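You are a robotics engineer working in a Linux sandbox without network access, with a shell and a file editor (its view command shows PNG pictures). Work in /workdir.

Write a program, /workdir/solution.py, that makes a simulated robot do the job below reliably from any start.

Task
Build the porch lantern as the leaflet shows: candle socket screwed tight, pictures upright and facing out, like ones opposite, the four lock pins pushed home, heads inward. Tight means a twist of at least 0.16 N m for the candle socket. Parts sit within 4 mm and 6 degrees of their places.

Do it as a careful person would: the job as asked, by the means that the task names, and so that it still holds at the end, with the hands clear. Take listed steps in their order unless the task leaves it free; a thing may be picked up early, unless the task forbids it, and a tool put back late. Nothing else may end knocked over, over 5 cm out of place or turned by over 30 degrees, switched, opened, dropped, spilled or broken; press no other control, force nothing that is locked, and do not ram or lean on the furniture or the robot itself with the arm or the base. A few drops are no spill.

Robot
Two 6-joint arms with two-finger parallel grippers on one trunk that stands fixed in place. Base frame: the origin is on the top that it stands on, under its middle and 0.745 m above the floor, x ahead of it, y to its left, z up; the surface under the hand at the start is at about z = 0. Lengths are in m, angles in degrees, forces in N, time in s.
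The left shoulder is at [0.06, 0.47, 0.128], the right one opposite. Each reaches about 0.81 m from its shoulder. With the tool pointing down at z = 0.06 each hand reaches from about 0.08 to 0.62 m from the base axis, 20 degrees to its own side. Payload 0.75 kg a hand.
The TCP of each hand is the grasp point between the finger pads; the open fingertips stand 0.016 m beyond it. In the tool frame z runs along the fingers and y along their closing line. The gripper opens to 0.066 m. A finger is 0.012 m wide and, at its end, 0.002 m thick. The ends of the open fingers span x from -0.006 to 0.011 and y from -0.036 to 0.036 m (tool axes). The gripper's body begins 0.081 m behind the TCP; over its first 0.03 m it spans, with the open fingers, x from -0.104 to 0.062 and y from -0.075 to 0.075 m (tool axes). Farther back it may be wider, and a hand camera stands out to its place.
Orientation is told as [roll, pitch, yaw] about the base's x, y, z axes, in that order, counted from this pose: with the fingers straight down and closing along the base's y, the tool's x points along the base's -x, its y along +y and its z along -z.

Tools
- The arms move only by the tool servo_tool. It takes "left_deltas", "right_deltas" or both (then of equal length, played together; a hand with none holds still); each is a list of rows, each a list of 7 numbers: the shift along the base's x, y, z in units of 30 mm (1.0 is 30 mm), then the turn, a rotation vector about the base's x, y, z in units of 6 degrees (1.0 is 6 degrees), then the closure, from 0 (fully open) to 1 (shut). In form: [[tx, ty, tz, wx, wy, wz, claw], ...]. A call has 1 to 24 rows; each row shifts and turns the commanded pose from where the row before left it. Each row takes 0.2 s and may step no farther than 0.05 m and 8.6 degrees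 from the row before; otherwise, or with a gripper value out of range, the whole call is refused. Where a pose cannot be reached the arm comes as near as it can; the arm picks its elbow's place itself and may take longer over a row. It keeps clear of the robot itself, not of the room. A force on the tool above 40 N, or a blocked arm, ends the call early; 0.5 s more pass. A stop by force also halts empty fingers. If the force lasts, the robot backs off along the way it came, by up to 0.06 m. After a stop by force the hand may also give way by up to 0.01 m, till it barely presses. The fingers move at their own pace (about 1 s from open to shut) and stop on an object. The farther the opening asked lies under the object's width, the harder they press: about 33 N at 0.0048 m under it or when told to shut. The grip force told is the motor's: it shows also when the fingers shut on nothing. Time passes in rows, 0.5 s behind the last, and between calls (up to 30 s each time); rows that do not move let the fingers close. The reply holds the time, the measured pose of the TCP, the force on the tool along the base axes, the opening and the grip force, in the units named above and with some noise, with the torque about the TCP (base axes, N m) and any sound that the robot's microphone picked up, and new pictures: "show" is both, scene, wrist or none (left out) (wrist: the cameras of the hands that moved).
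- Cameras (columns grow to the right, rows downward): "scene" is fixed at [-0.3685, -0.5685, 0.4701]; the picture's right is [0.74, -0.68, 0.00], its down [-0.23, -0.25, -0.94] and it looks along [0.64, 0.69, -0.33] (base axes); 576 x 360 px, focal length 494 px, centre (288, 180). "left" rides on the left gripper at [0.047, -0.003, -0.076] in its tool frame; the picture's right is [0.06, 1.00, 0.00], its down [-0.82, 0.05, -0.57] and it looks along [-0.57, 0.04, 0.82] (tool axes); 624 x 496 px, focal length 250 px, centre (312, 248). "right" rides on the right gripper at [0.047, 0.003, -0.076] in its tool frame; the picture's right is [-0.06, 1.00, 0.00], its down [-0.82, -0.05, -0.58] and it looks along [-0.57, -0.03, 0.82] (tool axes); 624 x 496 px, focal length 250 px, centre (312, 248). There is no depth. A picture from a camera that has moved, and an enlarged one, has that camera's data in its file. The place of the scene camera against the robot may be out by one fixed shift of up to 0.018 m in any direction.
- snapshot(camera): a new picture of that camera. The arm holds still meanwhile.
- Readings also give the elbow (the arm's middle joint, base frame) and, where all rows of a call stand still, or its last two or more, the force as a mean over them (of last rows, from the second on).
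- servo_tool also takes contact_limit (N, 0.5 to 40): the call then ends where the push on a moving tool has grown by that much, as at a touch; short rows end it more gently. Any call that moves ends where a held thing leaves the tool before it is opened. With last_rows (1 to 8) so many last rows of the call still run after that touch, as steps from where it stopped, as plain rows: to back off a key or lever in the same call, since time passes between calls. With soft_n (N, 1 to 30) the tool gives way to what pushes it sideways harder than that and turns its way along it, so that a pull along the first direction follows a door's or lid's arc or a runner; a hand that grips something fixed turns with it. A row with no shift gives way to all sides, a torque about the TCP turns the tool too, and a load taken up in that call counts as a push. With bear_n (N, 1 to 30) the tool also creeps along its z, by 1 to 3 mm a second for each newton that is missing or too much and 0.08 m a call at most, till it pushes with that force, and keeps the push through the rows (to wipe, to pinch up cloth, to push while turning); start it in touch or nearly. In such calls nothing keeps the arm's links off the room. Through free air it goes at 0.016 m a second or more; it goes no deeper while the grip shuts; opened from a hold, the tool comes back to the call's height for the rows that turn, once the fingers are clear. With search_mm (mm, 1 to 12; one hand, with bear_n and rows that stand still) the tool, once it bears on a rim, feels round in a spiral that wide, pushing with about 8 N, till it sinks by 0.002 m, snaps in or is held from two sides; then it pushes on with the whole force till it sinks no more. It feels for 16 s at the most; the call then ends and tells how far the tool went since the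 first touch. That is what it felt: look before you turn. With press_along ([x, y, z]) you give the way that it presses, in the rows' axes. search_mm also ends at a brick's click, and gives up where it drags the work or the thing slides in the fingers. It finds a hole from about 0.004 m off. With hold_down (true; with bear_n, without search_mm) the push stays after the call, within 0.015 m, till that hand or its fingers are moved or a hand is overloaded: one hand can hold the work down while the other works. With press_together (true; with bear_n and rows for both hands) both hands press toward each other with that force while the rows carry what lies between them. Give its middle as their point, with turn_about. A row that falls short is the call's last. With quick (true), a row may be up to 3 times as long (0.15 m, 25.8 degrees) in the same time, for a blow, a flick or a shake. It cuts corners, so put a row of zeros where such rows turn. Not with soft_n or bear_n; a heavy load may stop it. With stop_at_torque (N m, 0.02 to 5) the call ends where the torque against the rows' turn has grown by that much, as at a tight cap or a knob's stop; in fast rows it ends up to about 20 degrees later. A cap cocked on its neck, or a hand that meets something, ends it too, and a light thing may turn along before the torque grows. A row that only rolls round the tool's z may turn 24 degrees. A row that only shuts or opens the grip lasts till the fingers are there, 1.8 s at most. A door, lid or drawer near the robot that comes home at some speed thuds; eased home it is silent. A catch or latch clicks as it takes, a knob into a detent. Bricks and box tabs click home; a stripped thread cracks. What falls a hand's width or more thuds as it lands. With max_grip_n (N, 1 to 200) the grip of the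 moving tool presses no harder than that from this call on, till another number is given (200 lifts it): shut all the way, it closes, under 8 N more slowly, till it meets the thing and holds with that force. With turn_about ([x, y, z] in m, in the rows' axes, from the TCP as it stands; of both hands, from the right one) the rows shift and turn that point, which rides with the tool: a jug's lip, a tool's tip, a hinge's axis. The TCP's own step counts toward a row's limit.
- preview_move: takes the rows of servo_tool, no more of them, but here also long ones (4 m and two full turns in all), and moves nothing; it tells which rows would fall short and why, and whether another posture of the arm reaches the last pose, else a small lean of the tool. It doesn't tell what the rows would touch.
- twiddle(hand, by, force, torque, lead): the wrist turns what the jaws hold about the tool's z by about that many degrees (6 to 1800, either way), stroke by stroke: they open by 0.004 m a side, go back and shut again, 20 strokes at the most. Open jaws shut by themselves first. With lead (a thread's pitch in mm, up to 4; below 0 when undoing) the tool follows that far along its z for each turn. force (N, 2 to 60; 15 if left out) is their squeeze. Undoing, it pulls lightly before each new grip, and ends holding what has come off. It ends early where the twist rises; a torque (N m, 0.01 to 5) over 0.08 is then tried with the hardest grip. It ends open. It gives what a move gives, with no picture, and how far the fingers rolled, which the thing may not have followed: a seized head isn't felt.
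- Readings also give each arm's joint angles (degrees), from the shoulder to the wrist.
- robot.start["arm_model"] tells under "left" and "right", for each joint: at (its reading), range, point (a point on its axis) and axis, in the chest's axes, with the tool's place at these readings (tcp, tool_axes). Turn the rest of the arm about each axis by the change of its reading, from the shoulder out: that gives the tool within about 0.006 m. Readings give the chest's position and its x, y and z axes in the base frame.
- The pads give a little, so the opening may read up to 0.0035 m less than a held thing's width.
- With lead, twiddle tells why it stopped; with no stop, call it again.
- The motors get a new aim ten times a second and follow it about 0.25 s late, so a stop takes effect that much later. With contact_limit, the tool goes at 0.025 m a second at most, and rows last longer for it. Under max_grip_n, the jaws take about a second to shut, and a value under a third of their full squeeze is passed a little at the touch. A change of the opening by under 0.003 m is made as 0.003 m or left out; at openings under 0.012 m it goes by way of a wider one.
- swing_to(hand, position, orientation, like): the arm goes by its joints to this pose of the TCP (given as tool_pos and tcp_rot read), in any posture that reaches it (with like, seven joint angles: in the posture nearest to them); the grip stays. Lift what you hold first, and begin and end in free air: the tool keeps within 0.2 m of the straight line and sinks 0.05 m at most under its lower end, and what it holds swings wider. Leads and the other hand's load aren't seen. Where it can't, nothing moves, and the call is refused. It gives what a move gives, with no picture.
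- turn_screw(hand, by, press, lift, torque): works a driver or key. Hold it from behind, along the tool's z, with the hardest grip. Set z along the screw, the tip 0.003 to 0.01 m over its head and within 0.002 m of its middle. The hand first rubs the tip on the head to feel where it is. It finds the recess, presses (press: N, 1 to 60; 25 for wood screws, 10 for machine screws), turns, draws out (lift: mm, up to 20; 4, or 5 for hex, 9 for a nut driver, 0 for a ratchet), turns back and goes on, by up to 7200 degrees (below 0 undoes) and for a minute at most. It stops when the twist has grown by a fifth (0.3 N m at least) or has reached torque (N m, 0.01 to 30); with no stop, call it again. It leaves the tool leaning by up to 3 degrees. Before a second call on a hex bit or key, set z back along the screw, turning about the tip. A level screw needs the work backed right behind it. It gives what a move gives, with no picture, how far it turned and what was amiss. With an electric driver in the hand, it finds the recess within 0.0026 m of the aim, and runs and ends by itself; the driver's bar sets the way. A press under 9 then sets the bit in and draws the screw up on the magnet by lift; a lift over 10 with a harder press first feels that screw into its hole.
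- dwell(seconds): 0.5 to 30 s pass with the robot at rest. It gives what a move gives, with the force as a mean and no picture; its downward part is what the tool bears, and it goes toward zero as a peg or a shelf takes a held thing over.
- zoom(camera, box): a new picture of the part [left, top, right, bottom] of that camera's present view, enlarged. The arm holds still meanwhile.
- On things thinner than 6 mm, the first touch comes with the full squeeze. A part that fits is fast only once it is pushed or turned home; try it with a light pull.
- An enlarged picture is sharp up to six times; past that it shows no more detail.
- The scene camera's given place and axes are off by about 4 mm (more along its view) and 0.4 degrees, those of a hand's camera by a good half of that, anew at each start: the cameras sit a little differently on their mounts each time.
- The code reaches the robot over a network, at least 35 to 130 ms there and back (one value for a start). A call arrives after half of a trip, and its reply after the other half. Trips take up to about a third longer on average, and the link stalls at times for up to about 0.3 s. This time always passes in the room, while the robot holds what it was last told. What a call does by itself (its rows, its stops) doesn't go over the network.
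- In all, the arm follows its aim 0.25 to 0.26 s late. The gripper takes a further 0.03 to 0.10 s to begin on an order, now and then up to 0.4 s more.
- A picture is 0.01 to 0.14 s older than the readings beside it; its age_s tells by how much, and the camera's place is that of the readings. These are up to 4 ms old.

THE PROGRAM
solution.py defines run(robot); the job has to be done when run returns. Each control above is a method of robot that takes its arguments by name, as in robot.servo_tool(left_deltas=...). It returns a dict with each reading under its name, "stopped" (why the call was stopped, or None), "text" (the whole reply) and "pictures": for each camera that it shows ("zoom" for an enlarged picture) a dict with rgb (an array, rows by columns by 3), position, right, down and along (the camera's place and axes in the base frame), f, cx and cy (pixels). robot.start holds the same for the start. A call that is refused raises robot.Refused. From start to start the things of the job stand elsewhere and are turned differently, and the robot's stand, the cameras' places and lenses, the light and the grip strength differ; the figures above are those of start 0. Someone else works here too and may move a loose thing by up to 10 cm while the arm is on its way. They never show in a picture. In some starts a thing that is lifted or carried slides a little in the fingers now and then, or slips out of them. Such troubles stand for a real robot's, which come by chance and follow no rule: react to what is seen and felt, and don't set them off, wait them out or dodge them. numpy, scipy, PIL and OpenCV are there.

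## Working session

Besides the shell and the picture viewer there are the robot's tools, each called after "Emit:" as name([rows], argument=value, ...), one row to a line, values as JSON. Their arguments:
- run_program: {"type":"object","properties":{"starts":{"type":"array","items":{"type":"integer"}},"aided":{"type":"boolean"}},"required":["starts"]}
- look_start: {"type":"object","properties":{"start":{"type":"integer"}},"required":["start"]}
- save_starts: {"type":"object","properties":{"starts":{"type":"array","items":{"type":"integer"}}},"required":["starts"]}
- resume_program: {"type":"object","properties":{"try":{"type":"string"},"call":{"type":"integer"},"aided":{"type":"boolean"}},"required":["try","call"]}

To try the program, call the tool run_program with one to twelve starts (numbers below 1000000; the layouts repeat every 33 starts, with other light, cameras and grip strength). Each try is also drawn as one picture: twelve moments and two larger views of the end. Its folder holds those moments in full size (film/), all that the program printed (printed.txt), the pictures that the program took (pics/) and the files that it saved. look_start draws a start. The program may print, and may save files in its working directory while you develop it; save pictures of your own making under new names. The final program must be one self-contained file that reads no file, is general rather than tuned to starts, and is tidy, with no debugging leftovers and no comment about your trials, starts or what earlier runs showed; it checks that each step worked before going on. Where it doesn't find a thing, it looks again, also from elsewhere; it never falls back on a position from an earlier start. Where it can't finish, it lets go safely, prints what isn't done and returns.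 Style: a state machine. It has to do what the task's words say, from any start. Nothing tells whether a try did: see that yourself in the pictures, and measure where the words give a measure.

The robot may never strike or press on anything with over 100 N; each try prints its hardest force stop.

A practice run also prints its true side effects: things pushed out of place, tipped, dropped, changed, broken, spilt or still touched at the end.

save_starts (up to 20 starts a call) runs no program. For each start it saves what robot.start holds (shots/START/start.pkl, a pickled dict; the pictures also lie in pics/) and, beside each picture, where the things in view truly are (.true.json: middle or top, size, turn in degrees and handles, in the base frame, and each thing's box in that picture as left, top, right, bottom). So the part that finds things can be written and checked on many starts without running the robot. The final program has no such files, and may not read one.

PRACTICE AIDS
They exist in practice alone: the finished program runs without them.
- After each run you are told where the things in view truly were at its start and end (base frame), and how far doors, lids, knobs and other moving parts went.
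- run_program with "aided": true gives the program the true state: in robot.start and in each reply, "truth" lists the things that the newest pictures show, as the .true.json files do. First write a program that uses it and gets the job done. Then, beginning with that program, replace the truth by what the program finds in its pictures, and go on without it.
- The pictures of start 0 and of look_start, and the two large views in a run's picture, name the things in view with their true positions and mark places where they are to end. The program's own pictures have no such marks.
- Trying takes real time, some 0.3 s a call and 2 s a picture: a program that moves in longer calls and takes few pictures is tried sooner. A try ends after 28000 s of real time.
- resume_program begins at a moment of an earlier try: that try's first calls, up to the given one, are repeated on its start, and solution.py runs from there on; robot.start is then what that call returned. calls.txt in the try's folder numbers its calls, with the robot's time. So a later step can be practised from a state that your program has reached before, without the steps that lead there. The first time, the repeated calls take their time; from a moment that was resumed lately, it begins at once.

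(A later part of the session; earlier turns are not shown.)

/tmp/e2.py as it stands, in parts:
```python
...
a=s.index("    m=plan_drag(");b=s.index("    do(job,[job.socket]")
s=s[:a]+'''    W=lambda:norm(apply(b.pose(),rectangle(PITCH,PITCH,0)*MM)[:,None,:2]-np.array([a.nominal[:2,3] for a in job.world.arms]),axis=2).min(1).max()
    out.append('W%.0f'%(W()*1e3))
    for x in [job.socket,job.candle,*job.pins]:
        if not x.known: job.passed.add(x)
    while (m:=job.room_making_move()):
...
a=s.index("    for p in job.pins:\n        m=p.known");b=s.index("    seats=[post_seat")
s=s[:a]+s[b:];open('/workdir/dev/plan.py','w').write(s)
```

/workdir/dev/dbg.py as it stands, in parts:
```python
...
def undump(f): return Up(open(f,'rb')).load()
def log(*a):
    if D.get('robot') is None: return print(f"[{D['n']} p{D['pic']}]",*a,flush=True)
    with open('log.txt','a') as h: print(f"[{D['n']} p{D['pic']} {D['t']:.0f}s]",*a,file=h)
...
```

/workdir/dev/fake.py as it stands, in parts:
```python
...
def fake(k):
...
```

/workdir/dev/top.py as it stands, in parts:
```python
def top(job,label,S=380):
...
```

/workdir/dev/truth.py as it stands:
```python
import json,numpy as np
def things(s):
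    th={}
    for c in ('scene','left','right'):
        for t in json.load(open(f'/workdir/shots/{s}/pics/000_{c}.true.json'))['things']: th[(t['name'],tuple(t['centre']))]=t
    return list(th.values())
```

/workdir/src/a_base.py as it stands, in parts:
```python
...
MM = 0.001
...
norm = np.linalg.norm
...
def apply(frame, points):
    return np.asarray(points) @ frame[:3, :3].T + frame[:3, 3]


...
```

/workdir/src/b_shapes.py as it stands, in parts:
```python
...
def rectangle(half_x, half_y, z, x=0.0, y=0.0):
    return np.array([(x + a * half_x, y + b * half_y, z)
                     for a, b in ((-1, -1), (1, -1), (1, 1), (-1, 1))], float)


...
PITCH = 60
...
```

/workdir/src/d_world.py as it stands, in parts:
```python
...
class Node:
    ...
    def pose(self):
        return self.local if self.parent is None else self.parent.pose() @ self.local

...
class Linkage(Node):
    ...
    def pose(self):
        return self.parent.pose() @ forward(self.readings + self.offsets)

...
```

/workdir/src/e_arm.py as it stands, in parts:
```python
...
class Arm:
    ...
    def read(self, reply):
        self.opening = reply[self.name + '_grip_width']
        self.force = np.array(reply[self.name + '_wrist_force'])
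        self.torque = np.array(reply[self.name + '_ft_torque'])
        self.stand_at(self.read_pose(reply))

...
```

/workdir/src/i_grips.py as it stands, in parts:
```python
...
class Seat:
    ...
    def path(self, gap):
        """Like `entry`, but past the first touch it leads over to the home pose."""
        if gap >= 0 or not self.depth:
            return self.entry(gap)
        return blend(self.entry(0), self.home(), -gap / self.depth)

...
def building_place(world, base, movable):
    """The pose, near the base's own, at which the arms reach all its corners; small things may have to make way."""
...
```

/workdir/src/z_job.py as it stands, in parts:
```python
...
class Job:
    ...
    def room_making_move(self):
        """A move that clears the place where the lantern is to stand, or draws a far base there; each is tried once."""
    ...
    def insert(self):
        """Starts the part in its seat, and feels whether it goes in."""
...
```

```bash
cd /workdir; cat src/i_grips.py
```

```text
# ---------------------------------------------------------------- grips and seats

PINCH = np.array([2.5, 0, 10]) * MM
SPARE = 14 * MM
GRIPPED = spread([1.5, 0.9, 1.5], [1, 1.5, 1])
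SLIDING = spread([4, 1.2, 4], [2, 5, 2])
LEANS = (0, 8, 16, 24, 32, 40, 48, 56, -8, -16, -24, -32, -40)
SQUARE = (0, 90, 180, 270)
ROUND = tuple(range(0, 360, 30))


class Grip:
    """The tool's pose in a part's frame when the fingers pinch a point of it."""

    def __init__(self, point, heading, lean, width, cost=0.0, pinch=PINCH):
        rotation = tool_rotation(heading * DEG, lean * DEG)
        self.pose = pose(np.array(point) * MM - rotation @ pinch, rotation)
        self.lean, self.width = lean, width * MM
        self.cost = cost + 0.6 * (lean / 60) ** 2 + 0.25 * (lean < 0)

    def suits(self, shape):
        points = apply(inverse(self.pose), shape.skin)
        return PALM.distance(points).min() > 6 * MM and all(
            FINGER.distance(apply(inverse(finger), points)).min() > MM
            for finger in finger_poses(self.width + 8 * MM))


def low_point(lean, gap):
    """Height of the pinch at which the finger tips keep a gap over the ground."""
    return gap + 6 * (np.cos(lean * DEG) + abs(np.sin(lean * DEG)))


def all_grips():
    grips = {
        BASE: [Grip((0, 0, BASE_TOP + low_point(lean, 1.5)), heading, lean, 8) for heading in ROUND for lean in LEANS],
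        SOCKET: [Grip((0, 0, 23), heading, lean, 42, pinch=PINCH * (0, 0, 1))
                 for heading in ROUND for lean in LEANS],
        CANDLE: [Grip((0, 0, 41), heading, lean, 34) for heading in ROUND for lean in LEANS],
        POST: [Grip((0, 0, height), heading, lean, 22, cost) for heading in SQUARE for lean in LEANS + (64,)
               for height, cost in ((126, 0), (105, 0.1), (80, 0.2))],
        PANEL: [Grip((x, 0, PANEL_HEIGHT - 7), heading, lean, 5, abs(x) / 90) for heading in (0, 180)
                for lean in LEANS + (64, 72, 80, -48, -56) for x in (0, -17, 17, -34, 34)],
        FRAME: [Grip((0, 0, low_point(lean, 2.5)), heading, lean, 24) for heading in (0, 180) for lean in LEANS],
        PIN: [Grip((x, 0, low_point(lean, 3.5)), heading, lean, 12, cost) for heading in (0, 180)
              for lean in LEANS for x, cost in ((-7.5, 0), (-10.5, 0.4))],
    }
    grips[PIN] += [Grip((-6.9, 0, low_point(lean, 7.5)), heading, lean, 14, 0.3)
                   for heading in (90, 270) for lean in LEANS]
    grips[PANEL] += [Grip((side * 47, 0, height), 90 + side * 90, lean, 5, 0.2) for side in (-1, 1)
                     for height in (130, 100, 65) for lean in (30, 45, 60, 75, 90)]
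    return {shape: [grip for grip in found if grip.suits(shape)] for shape, found in grips.items()}


GRIPS = all_grips()


def take_in_hand(body, arm, grip):
    """Notes that the fingers hold a part; their pads centre and square it, but let it slide between them."""
    pads = grip.pose @ pose(PINCH)
    offset = difference(arm.pose() @ pose(PINCH), body.pose() @ pads) * (1, 0, 1, 0, 1, 0)
    axes = adjoint(pads)
    body.put(arm.tool, arm.pose() @ pose(PINCH) @ small_pose(offset) @ inverse(pads),
             *(axes @ covariance @ axes.T for covariance in (GRIPPED, SLIDING)))
    arm.held, arm.grip = body, grip


class Seat:
    """A place for a part: its pose on a parent, and the way in.

    The part first touches `depth` before it is home. Each pair holds a point of the part, a mate,
    and the point of the mate that the first one has to meet there.
    """

    def __init__(self, parent, local, depth=0, pairs=(), play=1.0, way=-UP, lead_in=0):
        self.parent, self.local, self.way, self.body = parent, local, np.array(way, float), None
        self.depth, self.play, self.lead_in = depth * MM, play * MM, lead_in * MM
        self.keys = np.array([key for key, _, _ in pairs], float).reshape(-1, 3) * MM
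        self.mates = [mate for _, mate, _ in pairs]
        self.marks = np.array([mark for _, _, mark in pairs], float).reshape(-1, 3) * MM

    def home(self):
        return self.local if self.parent is None else self.parent.pose() @ self.local

    def targets(self):
        return np.array([apply(mate.pose(), mark) for mate, mark in zip(self.mates, self.marks)])

    def entry(self, gap):
        """The part's pose a gap before the first touch, in line with its mates as they stand."""
        where = self.home() @ pose(-self.way * self.depth)
        if self.mates:
            targets = apply(inverse(where), self.targets())
            keys, spans = self.keys - self.keys.mean(0), targets - targets.mean(0)
            twist = rot_z(np.arctan2(np.cross(keys, spans)[:, 2].sum(), (keys * spans).sum() + 1e-9))
            where = where @ pose(targets.mean(0) - twist @ self.keys.mean(0), twist)
        return where @ pose(-self.way * gap)

    def waiting(self):
        """The part's pose while it is lined up, clear of everything."""
        if self.way[2]:
            return self.entry(self.lead_in + HOVER)
        return raised(self.entry(HOVER / 2), HOVER / 2)

    def path(self, gap):
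        """Like `entry`, but past the first touch it leads over to the home pose."""
        if gap >= 0 or not self.depth:
            return self.entry(gap)
        return blend(self.entry(0), self.home(), -gap / self.depth)

    def across(self):
        return np.eye(3) - np.outer(self.way, self.way)

    def heading(self):
        return self.home()[:3, :3] @ self.way

    def shortfall(self, body):
        """How far a part still has to go along the way in."""
        return (self.home() - body.pose())[:3, 3] @ self.heading()

    def depth_doubt(self, body):
        """The standard deviation of the shortfall."""
        return np.sqrt(self.way @ body.world.doubt(self.parent, body)[:3, :3] @ self.way)

    def doubt(self, body):
        """The standard deviation of the sideways miss where it is largest, as a vector along that miss."""
        worst = np.zeros(3)
        for key, mate in zip(self.keys, self.mates):
            rows = self.across() @ adjoint(pose(-key))[:3]
            values, axes = np.linalg.eigh(rows @ body.world.doubt(mate, body) @ rows.T)
            worst = max(worst, axes[:, -1] * np.sqrt(values[-1]), key=norm)
        return body.pose()[:3, :3] @ worst


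def turned(angle, position):
    return pose(rotation=rot_z(angle * DEG)) @ pose(np.array(position) * MM)


def socket_seats(base):
    return [Seat(base, turned(yaw, (0, 0, BASE_TOP)), STUD_TOP - BASE_TOP,
                 [((0, 0, 0), base, (0, 0, STUD_TOP))], 0.8) for yaw in ROUND]


def candle_seats(socket):
    return [Seat(socket, turned(yaw, (0, 0, SOCKET_FLOOR)), SOCKET_HEIGHT - SOCKET_FLOOR,
                 [((0, 0, 0), socket, (0, 0, SOCKET_HEIGHT))], 1.2) for yaw in ROUND]


def post_seat(base, corner):
    return Seat(base, turned(90 * corner, (-PITCH, -PITCH, BASE_TOP)), POST_FOOT,
                [((0, 0, -POST_FOOT), base, (*CORNERS[corner], BASE_TOP))], 1.0)


def panel_seat(base, posts, side):
    pairs = [((-PANEL_HALF_WIDTH, 0, 0), posts[side], (7, 0, POST_BODY)),
             ((PANEL_HALF_WIDTH, 0, 0), posts[(side + 1) % 4], (0, 7, POST_BODY))]
    return Seat(base, turned(90 * side, (0, -PITCH, BASE_TOP)), POST_BODY, pairs, 0.6,
                lead_in=POST_TOP - POST_BODY)


def frame_seat(base, posts, quarter):
    pairs = [((*corner, 0), posts[(index + quarter) % 4], (0, 0, POST_TOP))
             for index, corner in enumerate(CORNERS)]
    return Seat(base, turned(90 * quarter, (0, 0, BASE_TOP + POST_BODY)), POST_TOP - POST_BODY, pairs, 1.0)


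def pin_seat(post):
    floor = POST_BODY + FRAME_THICKNESS
    return Seat(post, turned(180, (-6, 0, floor)), 26, [((26, 0, 3), post, (6, 0, floor + 3.6))], 0.7,
                (1, 0, 0))


# ---------------------------------------------------------------- choosing the way to move a part

HOVER = 16 * MM
STANDOFF = 25 * MM
LOOSE = 8 * MM
SHORT_STOPS = {PANEL: np.arange(0, 60, 8) * MM, PIN: np.array([0, 12, 17]) * MM}
HAND_GAP = 25 * MM
RELAY_COST = 0.6
PINCHED = 25.8 * MM
EASY_REACH = 0.56
LONGEST_DRAG = 0.11
FEWEST_GRIPS = 8


class Pinch(Grip):
    """A grip on the head of a started pin and on the far side of its tenon."""

    def __init__(self, heading, lean, out):
        super().__init__((out / MM / 2 - 0.9, 0, low_point(lean, 8.5)), heading, lean, (PINCHED + out) / MM)


class Move:
    """One arm's share in bringing a part on: its grip, and the seat where it lets go.

    The hand opens `short` before the part is home, or once the hand of the move `then` has it.
    """

    def __init__(self, body, arm, grip, seat=None, short=0.0, then=None):
        self.body, self.arm, self.grip, self.seat = body, arm, grip, seat
        self.short, self.then = short, then


def strain(arm, tools):
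    """Cost of reaching a series of tool poses; infinite where one is out of reach."""
    tools = np.array(tools)
    least = arm.room(arm.joints_for(tools)).min(0)
    cost = 2 * np.maximum(0, 1 - least / (14 * DEG)) ** 2 + norm(tools[0][..., :3, 3] - arm.nominal[:3, 3], axis=-1)
    return np.where(least > 0.5 * DEG, cost, np.inf)[()]


def crowding(room, stations):
    """Cost of the narrowest gap round the hand at a series of tool poses, each with its opening."""
    least = FAR
    for tool, opening in stations:
        least = min(least, room.clearance(room.arm.joints_for(tool), opening))
        if least < 2.5 * MM:
            return np.inf
    return max(0, 1 - least / (12 * MM))


def drawn_back(tool, distance=STANDOFF):
    return tool @ pose(-UP * distance)


def take_cost(room, grip, where, lift):
    """Cost of gripping a part at a pose and lifting it."""
    tool, opening = where @ grip.pose, grip.width + SPARE
    cost = strain(room.arm, [tool, drawn_back(tool), raised(tool, lift)])
    return cost + crowding(room, [(tool, opening), (drawn_back(tool), opening)]) if cost < np.inf else cost


def cheapest(options):
    return min(options, key=lambda option: option[0])


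def nearest_arm(arms, point):
    return min(arms, key=lambda arm: norm(arm.nominal[:3, 3] - point))


def hand_gap(first, second):
    """The room between two hands on one part."""
    hands = [[(grip.pose @ finger, FINGER) for finger in finger_poses(grip.width + SPARE)] + [(grip.pose, PALM)]
             for grip in (first, second)]
    return min(shape.distance(apply(inverse(where) @ frame, other.skin)).min()
               for (where, shape), (frame, other) in itertools.product(*hands))


class Planner:
    """Finds the chain of grips that brings one of some like parts into one of some seats.

    A hold is an arm with a grip. Tall parts change holds in the air, the others on the table.
    After failures, some noise on the costs makes the next try a different one.
    """

    def __init__(self, world, bodies, seats, noise=0.0):
        self.world, self.bodies, self.seats, self.shape = world, bodies, seats, bodies[0].shape
        self.holds, self.noise = list(itertools.product(world.arms, GRIPS[self.shape])), noise
        self.awkwardness = np.array([grip.cost for _, grip in self.holds]) + noise * RANDOM.random(len(self.holds))
        self.rooms = {(arm, body): Room(arm, [body, *world.arms], slack=7 * MM)
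                      for arm in world.arms for body in bodies}
        self.in_air = self.shape in (POST, PANEL)
        self.shorts = SHORT_STOPS.get(self.shape, np.zeros(1))

    def leave_cost(self, arm, grip, seat, shorts, via):
        """Cost of moving a part from a pose into its seat, and how early the hand best lets go."""
        home, opening, best = seat.home(), grip.width + LOOSE, (np.inf, 0.0)
        if self.shape is SOCKET and seat.parent and grip.lean:
            return best
        effort = strain(arm, [via @ grip.pose, home @ grip.pose, drawn_back(home @ grip.pose)])
        for short in shorts:
            cost, tool = effort + short / (30 * MM), home @ pose(-seat.way * short) @ grip.pose
            if cost < best[0]:
                cost += crowding(self.rooms[arm, self.bodies[0]], [
                    (tool, opening), (tool, grip.width), (drawn_back(tool), opening), (via @ grip.pose, opening)])
                best = min(best, (cost, short))
        return best

    def beginning(self, arm, grip):
        """The cheapest way to get a part into a hold: its cost and the part."""
        for holder in self.world.arms:
            if holder.held:
                return 0.0 if holder is arm and holder.grip is grip else np.inf, holder.held
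        return cheapest((take_cost(self.rooms[arm, body], grip, body.pose(), body.sunk + HOVER), body)
                        for body in self.bodies)

    def endings(self, seat):
        """For each hold the cost of going on into a seat, how early the hand lets go, and the seat."""
        shorts, waiting = self.shorts, seat.waiting()
        if self.shape is PIN and not (seat.parent and self.finish(seat, shorts[-1])):
            shorts = shorts[:1]
        return [(*self.leave_cost(arm, grip, seat, shorts, waiting), seat) for arm, grip in self.holds]

    def finish(self, seat, out):
        """The best move for a part that stands some way out of its seat, or None."""
        out = max(out, 0)
        body, where, options = self.bodies[0], seat.home() @ pose(-seat.way * out), [(np.inf, None)]
        for (arm, grip), awkwardness in zip(self.holds, self.awkwardness):
            cost = take_cost(self.rooms[arm, body], grip, where, 0.0) + awkwardness
            if cost < cheapest(options)[0]:
                more, short = self.leave_cost(arm, grip, seat, self.shorts[self.shorts < max(out - LOOSE, MM)], where)
                options.append((cost + more, Move(body, arm, grip, seat, short)))
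        for arm, heading, lean in itertools.product(self.world.arms, (90, 270), LEANS) if self.shape is PIN else ():
            grip = Pinch(heading, lean, out)
            cost = take_cost(self.rooms[arm, body], grip, where, 0.0) + grip.cost + self.noise * RANDOM.random()
            options.append((cost, Move(body, arm, grip, seat)))
        return cheapest(options)[1]

    def relay_places(self):
        """Poses of the part at which it can change holds."""
        if self.in_air:
            turns = [rot_z(yaw * DEG) @ rot_y(tilt * DEG) for yaw in range(0, 360, 15) for tilt in (0, 25, -25, 50, -50)]
            return np.array([pose(spot - rotation @ self.shape.centre, rotation) for rotation in turns
                             for spot in lattice((0.18, 0.26, 0.34), (-0.12, 0, 0.12), (0.17, 0.24, 0.31))])
        spots = free_spots(self.rooms[self.world.arms[0], self.bodies[0]], self.shape.radius)
        return np.array([pose(spot, rot_z(yaw * DEG)) for spot in spots for yaw in ROUND]).reshape(-1, 4, 4)

    def relay_costs(self, places):
        """The cost of each hold at each place, and the least cost of changing from each hold to each."""
        reach = np.array([strain(arm, [places @ grip.pose, drawn_back(places @ grip.pose, 2 * STANDOFF)])
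                          for arm, grip in self.holds], np.float32)
        reach += 0.3 * (1 - places[:, 2, 2])
        changes = np.array([(reach[:, row < np.inf] + row[row < np.inf]).min(1, initial=np.inf) for row in reach])
        if self.in_air:
            sides = np.array([arm.side for arm, _ in self.holds])
            changes[sides[:, None] == sides] = np.inf
            for point, least in (((0, 0, 0.01), 0.055), ((0, 0, -0.12), 0.2)):
                points = np.array([apply(grip.pose, point) for _, grip in self.holds])
                changes[norm(points[:, None] - points, axis=2) < least] = np.inf
        return reach, changes / 2 + RELAY_COST

    def relay_fits(self, body, where, giving, taking):
        """Whether both holds have room at a place."""
        if not self.in_air:
            return sum(take_cost(self.rooms[arm, body], grip, where, HOVER) for arm, grip in (giving, taking)) < 3.5
        (giver, first), (taker, second) = giving, taking
        joints = giver.joints_for(where @ first.pose)
        if self.rooms[giver, body].clearance(joints, first.width, (self.shape, inverse(first.pose))) < 22 * MM:
            return False
        room = Room(taker, [body, *self.world.arms], giver.solids(joints, first.width))
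        return all(room.clearance(taker.joints_for(drawn_back(where @ second.pose, back)),
                                  second.width + SPARE) > 18 * MM for back in (0, 2 * STANDOFF))

    def relay_place(self, body, places, reach, first, second):
        """A place with room for the change between two holds, or None."""
        giving, taking = self.holds[first], self.holds[second]
        if self.in_air and hand_gap(giving[1], taking[1]) < HAND_GAP:
            return None
        costs = reach[first] + reach[second]
        ranked = np.argsort(costs)[:min((costs < np.inf).sum(), 150)]
        tried = np.unique((np.linspace(0, 1, 14) ** 2 * (len(ranked) - 1)).astype(int))
        return next((place for place in places[ranked[tried]] if self.relay_fits(body, place, giving, taking)), None)

    def relayed_chain(self, costs, starts):
        """The cheapest chain whose changes of hold all have a place: its holds, its cost and those places."""
        places, found = self.relay_places(), {}
        reach, changes = self.relay_costs(places)
        costs = costs.copy()
        costs[2:, 2:] = changes + self.awkwardness
        for _ in range(600):
            chain, cost = cheapest_chain(costs)
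            holds = [node - 2 for node in chain[1:-1]]
            for pair in zip(holds, holds[1:]):
                if pair not in found:
                    found[pair] = self.relay_place(starts[holds[0]][1], places, reach, *pair)
                if found[pair] is None:
                    costs[pair[0] + 2, pair[1] + 2] = np.inf
                    break
            else:
                return cost, holds, found
        return np.inf, [], found

    def best(self):
        """The cost of the best chain, and its first move; None if there is none."""
        starts = [self.beginning(*hold) for hold in self.holds]
        ends = [cheapest(options) for options in zip(*map(self.endings, self.seats))]
        costs = np.full((len(self.holds) + 2,) * 2, np.inf)
        costs[0, 2:] = [start[0] for start in starts] + self.awkwardness
        costs[2:, 1] = [end[0] for end in ends]
        chain, cost = cheapest_chain(costs)
        holds, places = [node - 2 for node in chain[1:-1]], {}
        if cost > costs[0].min() + costs[:, 1].min() + RELAY_COST + 0.4:
            cost, holds, places = cheapest([(cost, holds, places), self.relayed_chain(costs, starts)])
        if not holds:
            return cost, None
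        body, (_, short, seat) = starts[holds[0]][1], ends[holds[0]]
        if len(holds) == 1:
            return cost, Move(body, *self.holds[holds[0]], seat, short)
        then = Move(body, *self.holds[holds[1]]) if self.in_air else None
        return cost, Move(body, *self.holds[holds[0]], Seat(None, places[holds[0], holds[1]]), then=then)


def free_spots(room, radius):
    """Places on the table with room for a thing of some size."""
    low = room.cloud[room.cloud[:, 2] < 0.2, :2]
    return [spot for spot in lattice(np.arange(0.12, 0.5, 0.04), np.arange(-0.28, 0.5, 0.04), [0])
            if norm(low - spot[:2], axis=1).min() > radius + 0.03]


def set_down(arm):
    """Lowers what a hand holds to a free place on the table, as nearly upright as may be."""
    body, room = arm.held, Room(arm)
    spots = sorted(free_spots(room, min(body.shape.radius, 0.06)), key=lambda spot: norm(spot - body.middle()))
    for tilt, spot, yaw in itertools.product((0, 45, -45, 90, -90), spots, ROUND):
        rotation = rot_z(yaw * DEG) @ rot_x(tilt * DEG)
        height = HOVER - (body.shape.corners @ rotation[2]).min()
        joints = arm.joints_for(pose(spot + UP * height, rotation) @ inverse(body.local))
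        if arm.room(joints) > 5 * DEG and room.clearance(joints, load=(body.shape, body.local)) > TRAVEL_MARGIN:
            travel(arm, joints)
            arm.shift(-UP * (body.corners()[:, 2].min() + MM))
            return
    raise StepFailed(f'there is no place to set the {body.name} down')


def building_place(world, base, movable):
    """The pose, near the base's own, at which the arms reach all its corners; small things may have to make way."""
    shoulders = np.array([arm.nominal[:2, 3] for arm in world.arms])
    solids = world.solids([base, *world.arms])
    clouds = [apply(where, shape.skin) for where, shape, _ in solids]
    small = np.array([owner in movable for _, _, owner in solids])

    def gaps(shift):
        back = inverse(pose(shift) @ base.pose())
        return np.array([LANTERN.distance(apply(back, cloud)).min() for cloud in clouds])

    def farness(shift):
        corners = apply(pose(shift) @ base.pose(), rectangle(PITCH, PITCH, 0) * MM)[:, None, :2]
        reaches = norm(corners - shoulders, axis=2)
        return max(reaches.min(1).max(), EASY_REACH) + 0.4 * max(reaches[:, 0].max() - EASY_REACH - 0.04, 0) \
            + 0.15 * norm(shift)
    heights = np.array([cloud[:, 2].max() for cloud in clouds])
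    needed = np.minimum(gaps(np.zeros(3)) - 2 * MM, np.clip(heights / 3, 18 * MM, 60 * MM))
    best = (farness(np.zeros(3)) - 20 * MM, np.zeros(3))
    for shift in lattice(*[np.arange(-LONGEST_DRAG, LONGEST_DRAG, 0.01)] * 2, [0]):
        if 0.02 < norm(shift) < LONGEST_DRAG and farness(shift) < best[0]:
            barring = (gaps(shift) < needed) | (np.min([gaps(shift * k / 4) for k in (1, 2, 3)], 0) < 12 * MM)
            if not barring[~small].any():
                best = cheapest([best, (farness(shift) + 12 * MM * barring.sum(), shift)])
    return pose(best[1]) @ base.pose()


def plan_clearing(world, body, future, used_up):
    """A move that takes a small part from where future solids would hit it or shut it in; else None."""
    rooms = [Room(arm, [body, *used_up, *world.arms], future, 7 * MM) for arm in world.arms]

    def gap(where):
        return min(shape.distance(apply(inverse(frame) @ where, body.shape.skin)).min() for frame, shape in future)

    def suits(where, count):
        costs = (take_cost(room, grip, where, HOVER) for room in rooms for grip in GRIPS[body.shape])
        return gap(where) > 10 * MM and len(list(itertools.islice(filter(np.isfinite, costs), count))) == count
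    if gap(body.pose()) > 0.15 or suits(body.pose(), FEWEST_GRIPS):
        return None
    spots = free_spots(Room(world.arms[0], [body, *world.arms]), body.shape.radius + 0.02)
    spots.sort(key=lambda spot: abs(norm(spot - nearest_arm(world.arms, body.middle()).nominal[:3, 3]) - 0.42)
               - min(gap(pose(spot)), 0.14))
    places = (pose(spot, rot_z(yaw * DEG)) for spot in spots for yaw in (0, 60, 120, 180, 240, 300))
    roomy = (place for place in places if suits(place, 2 * FEWEST_GRIPS))
    seats = [Seat(None, place) for place in itertools.islice(roomy, 6)]
    return Planner(world, [body], seats).best()[1] if seats else None


def plan_move(world, bodies, seats, noise):
    """The next move for some like parts; far seats come first, since filled near ones bar the way."""
    groups = [seats]
    if bodies[0].shape in (POST, PIN):
        arm = nearest_arm(world.arms, np.mean([seat.home()[:3, 3] for seat in seats], 0) + bodies[0].middle())
        groups = [[seat] for seat in sorted(seats, key=lambda seat: -norm((seat.home() - arm.nominal)[:3, 3]))]
    moves = (Planner(world, bodies, group, noise).best()[1] for group in groups)
    return next(filter(None, moves), None)
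```

```bash
cd /workdir; cat dev/dbg.py dev/build.sh dev/lg.sh dev/lf.sh dev/load.py dev/ed.py dev/mont.py; ls dev runs | head -120; cat dev/extra.py
```

```text
# ================= dev harness =================
import pickle,io,os,time,traceback,sys
cv2.setNumThreads(1)
np.set_printoptions(precision=2,suppress=True,linewidth=200)
G=globals();D=dict(n=0,pic=0,job=None,truth=None,t=0,t0=time.time())
class Pk(pickle.Pickler):
    def persistent_id(s,o):
        if isinstance(o,(Shape,Pattern)) or (isinstance(o,type) and G.get(o.__name__) is o):
            for k,v in G.items():
                if v is o: return k
            for k,v in PATTERNS.items():
                if v is o: return 'PATTERNS["%s"]'%k
                if v.shape is o: return 'PATTERNS["%s"].shape'%k
        if isinstance(o,Picture): return 'None'
        if isinstance(o,Grip):
            for sh,gs in GRIPS.items():
                if o in gs: return 'GRIPS[%s][%d]'%(s.persistent_id(sh),gs.index(o))
        if o is D.get('robot',D): return 'D.get("robot")'
class Up(pickle.Unpickler):
    def persistent_load(s,k): return eval(k,G)
def dump(o,f):
    with open(f,'wb') as h: Pk(h).dump(o)
def undump(f): return Up(open(f,'rb')).load()
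def log(*a):
    if D.get('robot') is None: return print(f"[{D['n']} p{D['pic']}]",*a,flush=True)
    with open('log.txt','a') as h: print(f"[{D['n']} p{D['pic']} {D['t']:.0f}s]",*a,file=h)
def say(*a): log(*a);print(f"[{D['n']} {D['t']:.0f}s]",*a,flush=True)
def six(v): return np.r_[v[:3]*1e3,v[3:]/DEG].round(1)
def nm(b): return b.name.replace(' ','')+(str([x for x in b.world.bodies if x.name==b.name].index(b)) if b.name in('post','panel','pin') else '')
def wrap(cls,name):
    old=getattr(cls,name)
    def deco(f): setattr(cls,name,lambda *a,**k: f(old,*a,**k))
    return deco
def overlay(p):
    if not hasattr(p,'im'): p.im=cv2.resize((255*(p.rgb[:,:,::-1]/255.)**.75).astype(np.uint8),None,fx=1.5,fy=1.5,interpolation=cv2.INTER_CUBIC)
    return p.im
def show(im,fit,s=1.5):
    for u,n,m in zip(fit.samples.pixels,fit.samples.normals,fit.matches):
        t=np.array([n[1],-n[0]])*1.5;a,b=((u-t+.5)*s-.5)*16,((u+t+.5)*s-.5)*16
        cv2.line(im,tuple(a.astype(int)),tuple(b.astype(int)),(0 if fit.good else 255,int(255*min(1,2*m)),int(255*min(1,2-2*m))),1,cv2.LINE_AA,4)
@wrap(Link,'call')
def _(old,s,name,**k):
    D['n']+=1;r=old(s,name,**k);D['t']=r.get('time',D['t']);D['reply']=r
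    if r.get('truth'): D['truth']=r['truth']
    if r['stopped']: log('STOPPED',name,r['stopped'])
    snd=[l for l in r['text'].split('\n') if l.strip() and not l.startswith(('left_','right_','time','chest','stopped','left joints allow','right joints allow')) and 'stops so far' not in l and name not in('zoom','snapshot')]
    if snd: log(snd)
    return r
@wrap(Eyes,'shoot')
def _(old,s,*a,**k):
    p=old(s,*a,**k)
    if p is not None:
        D['pic']+=1;p.id=D['pic'];ok,enc=cv2.imencode('.png',p.rgb)
        dump((s.world,p.camera,dict(f=p.focal,cx=p.centre[0]+.5,cy=p.centre[1]+.5),enc),f'w{p.id:03d}.pkl');cv2.imwrite(f'o{p.id:03d}.jpg',overlay(p))
    return p
@wrap(World,'fit')
def _(old,s,p,b,*a,**k):
    e=inverse(p.camera.pose())@b.pose();f=old(s,p,b,*a,**k)
    if f:
        D.setdefault('fits',[]).append(f"{nm(b)} {f.count} {f.support:.2f} s{f.surprise:.1f}{'' if f.good else ' BAD'} {norm((f.relative-e)[:3]@np.r_[f.samples.points.mean(0),1])*1e3:.1f}")
        if not D.get('inm'): log(p.camera.name,'fit',D['fits'].pop())
        show(overlay(p),f)
        if hasattr(p,'id'): cv2.imwrite(f'o{p.id:03d}.jpg',p.im)
    return f
@wrap(World,'measure')
def _(old,s,p,*a,**k):
    D['inm']=1;D['fits']=[];r=old(s,p,*a,**k);D['inm']=0;log(f'o{getattr(p,"id",0):03d}',p.camera.name,'z%.1f'%(p.focal/p.camera.lens.focal),'|'.join(D['fits']));return r
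def reload_pic(f):
    w,cam,d,enc=undump(f);d['rgb']=cv2.imdecode(enc,1);return w,Picture(d,cam)
def report(job):
    for a in job.world.arms: log(a.name,'off',a.linkage.offsets/DEG,'sh',six(difference(a.nominal,a.shoulder.local)),'cam',six(difference(a.mount,a.camera.local)))
    log('; '.join(f"{nm(b)} {(b.middle()*1e3).round().astype(int)} {yaw_of(b.pose())/DEG:.0f}" if b.known else nm(b)+' ???' for b in job.world.bodies))
@wrap(Arm,'follow')
def _(old,s,path,*a,**k):
    s.lastlead=np.sign(path[-1]-([s.joints]+[p for p in path if p is not path[-1]])[-1])*k.get('free',True);r=old(s,path,*a,**k);s.lastlead=np.zeros(6);g=s.pose_at(path[-1]);rp=D['reply']
    log(' mv',s.name[0],len(path),'' if k.get('free',True) else 'C','at',(s.pose()[:3,3]*1e3).round(1),'miss',((s.pose()-g)[:3,3]*1e3).round(1),(turn_vector(s.pose()@inverse(g))/DEG).round(1),'F',rp[s.name+'_wrist_force'],'Mz',rp[s.name+'_ft_torque'][2],'w',round(s.opening*1e3,1),'eq',((s.joints-path[-1])/DEG).round(1).tolist(),'sag',(s.sag/DEG).round(1).tolist());return r
@wrap(Arm,'advance')
def _(old,s,goal,points,way,*a,**k):
    D['adv']=(s,apply(inverse(goal),points),points,way,[]);r=old(s,goal,points,way,*a,**k);o=D.pop('adv')[4]
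    log(' adv',s.name[0],'left %.1f'%(r*1e3),'(lat|left|F)',' '.join(o),'rot',(turn_vector(s.pose()@inverse(goal))/DEG).round(1),'w',round(s.opening*1e3,1));return r
@wrap(Arm,'send')
def _(old,s,rows,**k):
    q0=s.joints;r=old(s,rows,**k)
    if 'adv' in D:
        _,ri,pt,way,o=D['adv'];e=pt-apply(s.pose(),ri);l=e@way;o.append('%.1f|%.1f|%.0f'%(norm(e-np.outer(l,way),axis=1).max()*1e3,l.mean()*1e3,-np.array(D['reply'][s.name+'_wrist_force'])@way))
    elif not r:
        with open('moves.txt','a') as h: print(s.side,int(bool(s.held)),len(rows),*np.r_[q0,s.joints,solve_joints(s.command),getattr(s,'lastlead',np.zeros(6))].round(5),file=h)
    return r
@wrap(Arm,'set_opening')
def _(old,s,o,**k):
    a=s.pose();r=old(s,o,**k);log(' grip',s.name[0],round(o*1e3,1),'->',round(s.opening*1e3,1),D['reply'][s.name+'_gripper_force'],'shift',((s.pose()-a)[:3,3]*1e3).round(1));return r
def dm(m): return f"{nm(m.body)} {m.arm.name} grip{GRIPS[m.body.shape].index(m.grip) if m.grip in GRIPS[m.body.shape] else ''} lean{m.grip.lean} {(m.grip.pose[:3,3]*1e3).round()} -> {m.seat and (m.seat.home()[:3,3]*1e3).round()} short{m.short*1e3:.0f}"+(' THEN '+dm(m.then) if m.then else '')
@wrap(Planner,'best')
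def _(old,s,*a,**k):
    t=time.process_time();r=old(s,*a,**k)
    if not D.get('quiet'): log('PLAN %.1f'%r[0],r[1] and dm(r[1]),'%.0fs'%(time.process_time()-t))
    return r
@wrap(Seat,'doubt')
def _(old,s,b):
    r=old(s,b);log(' doubt %.2f'%(norm(r)*1e3),'miss',((apply(b.pose(),s.keys)-s.targets())*1e3).round(1).tolist() if s.mates else '','inhand',six(difference(inverse(D['job'].move.grip.pose),b.local)));return r
DEFAULTS=dict(move=None,failures=0,setbacks=0,strokes=0)
@wrap(Arm,'twist')
def _(old,s):
    r=old(s);log(' twist %.3f j6 %.1f'%(r,s.joints[5]/DEG));return r
def upgrade(job):
    job.setbacks=0
    if 'PATCH' in G: PATCH(job)
@wrap(Job,'verify')
def _(old,s):
    b=s.move.body
    try: return old(s)
    finally:
        if b.seat: log('SEATED',nm(b),six(difference(b.seat.home(),b.pose())),'dd %.2f'%(b.seat.depth_doubt(b)*1e3),'fast',b.fast,'base',(s.base.pose()[:2,3]*1e3).round(1),'%.1f'%(yaw_of(s.base.pose())/DEG))
@wrap(Job,'feed')
def _(old,s,*a,**k):
    r=old(s,*a,**k)
    if s.move.seat.mates and s.state=='insert' and k.get('guided'): s.move.seat.doubt(s.move.body)
    return r
@wrap(Job,'survey')
def _(old,s):
    try: return old(s)
    finally: report(s)
def run(robot):
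    D['robot']=robot
    if RESUME:
        job,D['n'],D['pic']=undump(RESUME);job.link.robot=robot;upgrade(job)
    else: job=Job(robot)
    D['job']=job
    for name in STATES:
        @wrap(Job,name)
        def _(old,s,*a,name=name):
            if not a:
                dump((s,D['n'],D['pic']),f"s{D['n']:04d}_{name}.pkl");log('==',name,f"real {time.time()-D['t0']:.0f} cpu {time.process_time():.0f}")
                if name=='approach': log('MOVE',dm(s.move))
                if STOP(s,name): raise KeyboardInterrupt
            try: return old(s,*a)
            except StepFailed as e: log('FAILED',name,e);raise
    try: job.run()
    except KeyboardInterrupt: pass
    except Exception: log(traceback.format_exc());say(' '.join(l.strip() for l in traceback.format_exc().split('\n') if '^' not in l and '~' not in l)[-400:])
    report(job);dump((job,D['n'],D['pic']),'end.pkl');say(f"END {job.state} real {time.time()-D['t0']:.0f} cpu {time.process_time():.0f}")
#!/bin/bash
# usage: build.sh [resume pkl|-] [stop expr over s,name] ; dev build with harness
cd /workdir; R=${1:--}; [ "$R" = "-" ] && R=None || R="'/workdir/$R'"
S=$(python - <<'PY'
import re
t=open('/workdir/src/z_job.py').read()
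print([m for m in re.findall(r"    def (\w+)\(self\):",t) if f"'{m}'" in t])
PY
)
{ cat src/*.py dev/dbg.py; echo "RESUME=$R"; echo "STOP=lambda s,name: ${2:-False}"; echo "STATES=$S"; [ -f dev/extra.py ] && cat dev/extra.py; } > solution.py
python -c "exec(open('/workdir/solution.py').read());print(STATES)"
#!/bin/bash
# lg.sh RUN from to pattern width
f=$(ls -d /workdir/runs/$1*|head -1)/log.txt
awk -F'[[ ]' -v a=${2:-0} -v b=${3:-99999} '$2>=a && $2<=b' $f | grep -E "${4:-.}" | uniq | cut -c1-${5:-260}
#!/bin/bash
# lf.sh RUN from to bodyname [width]: log with only that body's fits
dev/lg.sh $1 $2 $3 "." 900 | grep -v "stops so far" | sed 's/real [0-9]* cpu [0-9]*//' | awk -v B="$4" '{ if ($4 ~ /^o[0-9]/) { n=split($0,a,"|"); s=$1" "$4" "$5" "$6; for(i=1;i<=n;i++) if (match(a[i],B)) { s=s" "substr(a[i],RSTART) }; print s } else print }' | sed -E "s/ Mz .* w / w /; s/ eq \[.*//; s/ p[0-9]+ [0-9]+s\]/]/" | grep -v "^\[[0-9]*\] == \(choose\|approach\|grasp\|release\|verify\|recover\)" | cut -c1-${5:-260}
import sys,os
os.chdir('/workdir')
import glob
exec(''.join(open(f).read() for f in sorted(glob.glob('/workdir/src/*.py')))+open('/workdir/dev/dbg.py').read(),globals())
def sub(f,a,b):
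    f='/workdir/'+(f if '/' in f else 'src/'+f);s=open(f).read(); assert s.count(a)==1,(f,s.count(a),a); open(f,'w').write(s.replace(a,b))
def between(f,a,b,new):
    f='/workdir/'+(f if '/' in f else 'src/'+f);s=open(f).read(); assert s.count(a)==1,(f,s.count(a),a); i=s.index(a);j=s.index(b,i+1) if b else len(s); open(f,'w').write(s[:i]+new+s[j:])
import sys,cv2,numpy as np
def mont(fs,out,cols=3,w=624,h=496):
    ims=[]
    for f in fs:
        im=cv2.imread(f) if isinstance(f,str) else f
        s=min(w/im.shape[1],h/im.shape[0])
        r=cv2.resize(im,None,fx=s,fy=s,interpolation=cv2.INTER_AREA if s<1 else cv2.INTER_CUBIC)
        t=np.zeros((h,w,3),np.uint8);t[:r.shape[0],:r.shape[1]]=r[:h,:w]
        if isinstance(f,str): cv2.putText(t,f.split('/')[-1][:-4],(3,14),0,.5,(0,255,255),1)
        ims.append(t)
    while len(ims)%cols: ims.append(np.zeros_like(ims[0]))
    cv2.imwrite(out,np.vstack([np.hstack(ims[i:i+cols]) for i in range(0,len(ims),cols)]))
if __name__=='__main__':
    cols=int(sys.argv[1]);w=int(sys.argv[2])
    mont(sys.argv[3:],'/workdir/dev/a.png',cols,w,int(w*496/624))
dev:
a.png
b.png
b1.py
build.sh
c1.py
cal0.pkl
col.pkl
col.py
d_base.png
d_candle.png
d_frame.png
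d_panel.png
d_pin.png
d_post.png
d_socket.png
dbg.py
dims.py
e1.py
e2.py
e3.py
e4.py
e5.py
e6.py
ed.py
ex2.py
exlib.py
extra_dims.py
fake.py
fit0.py
fr.py
geo.py
kin.py
l1.png
l14.png
l23.png
lag.py
lay0.png
lay1.png
layouts.py
lf.sh
lg.sh
lint.py
load.py
m1.png
m2.png
mon.sh
mont.py
o1.txt
o2.txt
plan.py
reach.py
rect.py
t.py
top.py
truth.py
vis0.py

runs:
002_start1
004_start0
005_start0
006_start0
007_start0
008_start0
009_start0
010_start0
011_start0
012_start0
013_start0
014_start0
015_start0
016_start0
017_start0
018_start0
018_start1
018_start2
018_start3
019_start0
020_start0
021_start3
022_start3
023_start3
024_start3
025_start3
026_start3
027_start3
028_start3
029_start3
030_start3
031_start1
032_start1
033_start1
034_start13
034_start19
034_start2
034_start21
034_start25
034_start4
034_start6
034_start9
035_start12
035_start13
035_start14
035_start16
035_start18
035_start2
035_start21
035_start25
035_start29
035_start3
035_start5
035_start7cat: dev/extra.py: No such file or directory
```

```bash
cd /workdir; dev/lg.sh 035_start2/ 0 9999 "==|PLAN|FAILED|MOVE|base \[|STOPPED" 420 | tail -32; ls runs/035_start2/*.pkl | grep -v /w | head -20
```

```text
runs/035_start2/end.pkl
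runs/035_start2/s0000_calibrate.pkl
runs/035_start2/s0060_survey.pkl
runs/035_start2/s0170_choose.pkl
runs/035_start2/s0170_recover.pkl
runs/035_start2/s0172_choose.pkl
runs/035_start2/s0172_recover.pkl
runs/035_start2/s0174_choose.pkl
runs/035_start2/s0174_recover.pkl
runs/035_start2/s0176_choose.pkl
runs/035_start2/s0176_recover.pkl
runs/035_start2/s0178_choose.pkl
runs/035_start2/s0178_recover.pkl
runs/035_start2/s0180_choose.pkl
runs/035_start2/s0180_recover.pkl
runs/035_start2/s0182_choose.pkl
runs/035_start2/s0182_recover.pkl
runs/035_start2/s0184_choose.pkl
runs/035_start2/s0184_finish.pkl
runs/035_start2/s0184_give_up.pklawk: fatal: cannot open file `/workdir/runs/035_start2/calls.txt/log.txt' for reading: Not a directory
```

```bash
cd /workdir; cat dev/plan.py dev/fake.py dev/top.py; cat /tmp/t2.py
```

```text
exec(open('/workdir/dev/fake.py').read())
S=spread(.5,.3);D['quiet']=1
d=lambda m:f"{m.arm.name[0]}{m.grip.lean}"+(f"s{m.short*1e3:.0f}" if m.short else '')+('P' if isinstance(m.grip,Pinch) else '')
@wrap(Planner,'best')
def _(old,s):
    r=old(s);D['c']=r[0];D['tries']=D.get('tries',0)+1;return r
def do(job,bodies,seats,out):
    bodies=[b for b in bodies if b.known and b.seat is None];s=''
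    if not bodies: out.append('-');return
    for rep in range(5):
        D['tries']=0;m=plan_move(job.world,bodies,seats,0)
        for a in job.world.arms: a.held=None
        if m is None: s+='NONE';m=Move(bodies[0],None,None,seats[0]);break
        if not rep: s=f"{D['c']:.1f}"+'!'*(D['tries']-1)+':'
        if m.then:
            s+=d(m)+'>';bodies=[m.body];a=m.then.arm;a.held,a.grip=m.body,m.then.grip;m.body.put(a.tool,a.pose()@inverse(a.grip.pose),S);continue
        if m.seat.parent is None: s+=f"{d(m)}T";m.body.put(None,m.seat.home(),S);m.body.sunk=0;continue
        s+=d(m);break
    else: s+='LOOP';m.seat=seats[0]
    m.body.put(m.seat.parent,m.seat.home(),S);m.body.seat=m.seat
    if m.body.shape is PIN and m.short:
        p=Planner(job.world,[m.body],[m.seat]).finish(m.seat,m.short);s+='/'+(d(p) if p else 'NOPINCH')
    out.append(s)
    return m
for k in eval(sys.argv[1]):
    job=fake(k);out=[];t=time.time();b=job.base
    W=lambda:norm(apply(b.pose(),rectangle(PITCH,PITCH,0)*MM)[:,None,:2]-np.array([a.nominal[:2,3] for a in job.world.arms]),axis=2).min(1).max()
    out.append('W%.0f'%(W()*1e3))
    for x in [job.socket,job.candle,*job.pins]:
        if not x.known: job.passed.add(x)
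    while (m:=job.room_making_move()):
        out.append('%s:%s%s'%(nm(m.body),d(m),((m.seat.home()-m.body.pose())[:2,3]*1e3).round()));m.body.local=m.seat.home()
    out.append('W%.0f'%(W()*1e3))
    if len(sys.argv)>2: print(k,' '.join(out),f'{time.time()-t:.0f}s',flush=True);continue
    do(job,[job.socket],socket_seats(b),out)
    if not job.socket.known: job.socket.put(b,socket_seats(b)[0].home(),S)
    do(job,[job.candle],candle_seats(job.socket),out);out.append('|')
    seats=[post_seat(b,c) for c in range(4)];posts=[None]*4;free=list(seats)
    for _ in range(4):
        m=do(job,job.posts,free,out)
        if m: posts[seats.index(m.seat)]=m.body;free.remove(m.seat)
    if None in posts: print(k,' '.join(out));continue
    out.append('|');q=int(np.argmin([Planner(job.world,[job.frame],[frame_seat(b,posts,q),frame_seat(b,posts,q+2)]).best()[0] for q in (0,1)])) if job.frame.known else 0
    for kind,qq in(('maple',q),('pine',1-q)):
        free=[panel_seat(b,posts,s) for s in(qq,qq+2)]
        for _ in range(2):
            m=do(job,[p for p in job.panels if getattr(p,'kind','')==kind],free,out)
            if m: free.remove(m.seat)
    out.append('|');do(job,[job.frame],[frame_seat(b,posts,q),frame_seat(b,posts,q+2)],out);out.append('|')
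    if not job.frame.known: job.frame.put(b,frame_seat(b,posts,q).home(),S)
    free=[pin_seat(p) for p in posts]
    for i,p in enumerate(job.pins):
        if not p.known: p.put(None,pose((.3,.6,0)),S)
    for _ in range(4):
        m=do(job,job.pins,free,out)
        if m: free.remove(m.seat)
    print(k,(b.pose()[:2,3]*1e3).round().astype(int),'%.0f'%(yaw_of(b.pose())/DEG%90),' '.join(out),f'{time.time()-t:.0f}s',flush=True)
import resource;print(resource.getrusage(0).ru_maxrss/1e3,'MB')
exec(open('/workdir/dev/load.py').read())
sys.path.insert(0,'/workdir/dev')
from truth import things
class FakeRobot:
    Refused=KeyError
    def __init__(s,k): s.start=pickle.load(open(f'/workdir/shots/{k}/start.pkl','rb'))
def fake(k):
    job=Job(FakeRobot(k));T=things(k);S=spread(.5,.3);used=set()
    K={'lantern base':'base','battery candle':'candle','grooved post':'post','lock pin':'pin','maple panel':'panel','pine panel':'panel','lantern frame':'frame','candle socket':'socket','panel holder':'panel holder','post holder':'post holder'}
    for t in T:
        n=K.get(t['name'])
        if not n: continue
        b=next((b for b in job.world.bodies if b.name==n and not b.known),None)
        if b is None: continue
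        c=np.array(t['centre']);c[2]=t['foot_top_z'][0]
        b.put(None,pose(c,rot_z(t['yaw']*DEG+np.pi*(n=='pin')))@pose({'post':(0,0,.022),'pin':(-.006,0,0)}.get(n,(0,0,0))),S)
        b.sunk={'post':.022,'panel':.018}.get(n,0);b.kind=t['name'].split()[0]
    P=[p for p in job.posts if p.known]
    if not job.holder.known and P: job.holder.put(None,pose(np.mean([p.pose()[:3,3] for p in P],0)*(1,1,0),P[0].pose()[:3,:3]),S)
    P=[p for p in job.panels if p.known]
    if not job.rack.known and P: job.rack.put(None,pose(np.mean([p.pose()[:3,3] for p in P],0)*(1,1,0),P[0].pose()[:3,:3]),S)
    job.leaflet.put(None,pose((max(.56,max(b.corners()[:,0].max() for b in job.world.bodies if b.known and -.14<b.middle()[1]<.3)+.045),.08,0)),S)
    return job
def built(k,shift=(0,0)):
    job=fake(k);b=job.base;b.local=pose((*shift,0))@b.local
    for c,p in enumerate(job.posts): p.put(b,post_seat(b,c).home(),spread(.5,.3))
    for c,p in enumerate(job.panels): p.put(b,panel_seat(b,job.posts,c).home(),spread(.5,.3))
    job.frame.put(b,frame_seat(b,job.posts,0).home(),spread(.5,.3));job.socket.known=job.candle.known=False
    return job
def top(job,label,S=380):
    im=np.full((S,int(S*1.45),3),255,np.uint8);k=S/.8
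    P=lambda p:np.c_[(.72-p[:,1])*k,(.72-p[:,0])*k].astype(np.int32)
    for b in job.world.bodies:
        if b.known:
            c={'base':(0,0,0),'pin':(0,0,255),'socket':(0,160,200),'candle':(200,0,200),'frame':(120,120,120)}.get(b.name,(200,100,0))
            cv2.polylines(im,[cv2.convexHull(P(b.corners()))],True,c,1)
    for a in job.world.arms:
        for r in(.075,.5,.58): cv2.circle(im,tuple(int(v) for v in P(a.nominal[None,:3,3])[0]),int(r*k),(200,230,200))
    cv2.putText(im,label,(5,20),0,.6,(0,0,0));return im
exec(open('/workdir/dev/fake.py').read());exec(open('/workdir/dev/top.py').read());D['quiet']=1
ims=[]
for k in eval(sys.argv[1]):
    job=fake(k);b=job.base;m=plan_drag(job.world,b);im=top(job,str(k)+' %s'%(b.pose()[:2,3]*1e3).round(),300)
    if m: b.local=m.seat.home();im=np.minimum(im,top(job,'',300)//2+127)
    ims.append(im)
cv2.imwrite('dev/a.png',np.vstack([np.hstack(ims[i:i+3]) for i in range(0,len(ims),3)]))
```

```bash
cd /workdir; cat > dev/lg.sh <<'E'
#!/bin/bash
# lg.sh RUN from to pattern width
d=/workdir/runs/$1; [ -d $d ] || d=$(ls -d /workdir/runs/$1*|head -1)
awk -F'[[ ]' -v a=${2:-0} -v b=${3:-99999} '$2>=a && $2<=b' $d/log.txt | grep -E "${4:-.}" | uniq | cut -c1-${5:-260}
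E
dev/lg.sh 035_start2 0 174 "==|PLAN|FAILED|MOVE|base \[|STOPPED" 620 | tail -32
cat > /tmp/t3.py <<'E'
exec(open('/workdir/dev/fake.py').read());exec(open('/workdir/dev/top.py').read())
job,_,_=undump('runs/035_start2/s0170_choose.pkl');D['job']=job
b=job.base
W=lambda w:norm(apply(w,rectangle(PITCH,PITCH,0)*MM)[:,None,:2]-np.array([a.nominal[:2,3] for a in job.world.arms]),axis=2).min(1).max()
small=[job.socket,job.candle,*job.pins]
g=building_place(job.world,b,small);print(b.pose()[:2,3],g[:2,3],W(b.pose()),W(g))
g=building_place(job.world,b,[]);print(g[:2,3])
im=top(job,'',500);cv2.imwrite('dev/a.png',im)
print(job.room_making_move())
E
python /tmp/t3.py
```

```text
[0 p0 0s] == calibrate real 0 cpu 1
[60 p13 139s] == survey real 164 cpu 8
[170 p68 332s] base [437  16  21] 82; frame [346 434  22] 11; socket [281 154  15] 2; candle [ 537 -229   36] 5; postholder [418 259  15] -8; panelholder [384  37  13] 114; leaflet [684 105 132] -1; post0 [380 232 105] -8; post1 [445 222 105] -10; post2 [454 287 106] -6; post3 [390 296 105] -9; panel0 [447  65  77] 114; panel1 [401  44  77] 114; panel2 [360  26  77] 114; panel3 [320   8  77] 114; pin0 [238  30   8] 156; pin1 [504 146   8] 12; pin2 [122 -24   8] 134; pin3 [208 434   8] 155
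[170 p68 332s] == choose real 500 cpu 51
[170 p68 332s] PLAN inf None 5s
[170 p68 332s] PLAN inf None 1s
[170 p68 332s] FAILED choose no grip brings the socket to its place
[170 p68 332s] == recover real 510 cpu 59
[172 p68 343s] == choose real 518 cpu 59
[172 p68 343s] PLAN inf None 1s
[172 p68 343s] FAILED choose no grip brings the socket to its place
[172 p68 343s] == recover real 518 cpu 60
[174 p68 346s] == choose real 520 cpu 60
[174 p68 346s] PLAN inf None 1s
[174 p68 346s] FAILED choose no grip brings the socket to its place
[174 p68 346s] == recover real 521 cpu 61
[0.44 0.02] [0.44 0.02] 0.6004042257933366 0.6004042257933366
[0.44 0.02]
[0 p0] PLAN inf None 3s
None
```

```bash
cd /workdir; python - <<'E'
import sys;sys.path.insert(0,'dev')
from truth import things
for t in things(2): print(t['name'],[round(c*1e3) for c in t['centre']],round(t['yaw']))
E
dev/lg.sh 035_start2 0 62 "fit|off|==" 200; cd runs/035_start2; python ../../dev/mont.py 4 400 o001.jpg o002.jpg o003.jpg o004.jpg o005.jpg o008.jpg o010.jpg o013.jpg
```

```text
lantern base [434, 19, 21] -98
battery candle [535, -224, 37] 20
grooved post [385, 298, 105] -98
lock pin [203, 435, 8] -24
grooved post [450, 289, 105] -8
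lock pin [500, 150, 8] -167
grooved post [376, 234, 105] -98
lock pin [235, 32, 8] -23
grooved post [440, 224, 105] -8
lock pin [120, -23, 8] -45
maple panel [312, -184, 78] -83
pine panel [348, -179, 78] -83
maple panel [443, -167, 78] -83
pine panel [392, -173, 78] -83
lantern frame [341, 436, 22] 11
candle socket [277, 156, 15] -42
[0 p0 0s] == calibrate real 0 cpu 1
[8 p1 18s] left fit base 143 0.75 s1.9 12.1
[13 p2 31s] left fit base 333 0.83 s1.6 10.4
[18 p3 45s] left fit base 304 0.90 s1.5 2.3
[22 p4 53s] left fit base 352 0.90 s1.6 1.5
[26 p5 63s] left fit base 265 0.77 s0.6 0.5
[29 p6 70s] left fit base 336 0.77 s0.5 0.5
[32 p7 76s] left fit base 335 0.85 s1.2 0.6
[39 p8 93s] right fit base 298 0.87 s1.1 4.2
[44 p9 102s] right fit base 268 0.84 s1.4 7.0
[48 p10 110s] right fit base 376 0.93 s0.9 0.8
[51 p11 116s] right fit base 313 0.68 s0.8 0.9
[55 p12 124s] right fit base 259 0.74 s1.1 1.5
[60 p13 139s] right fit base 326 0.83 s0.9 0.8
[60 p13 139s] == survey real 164 cpu 8
```

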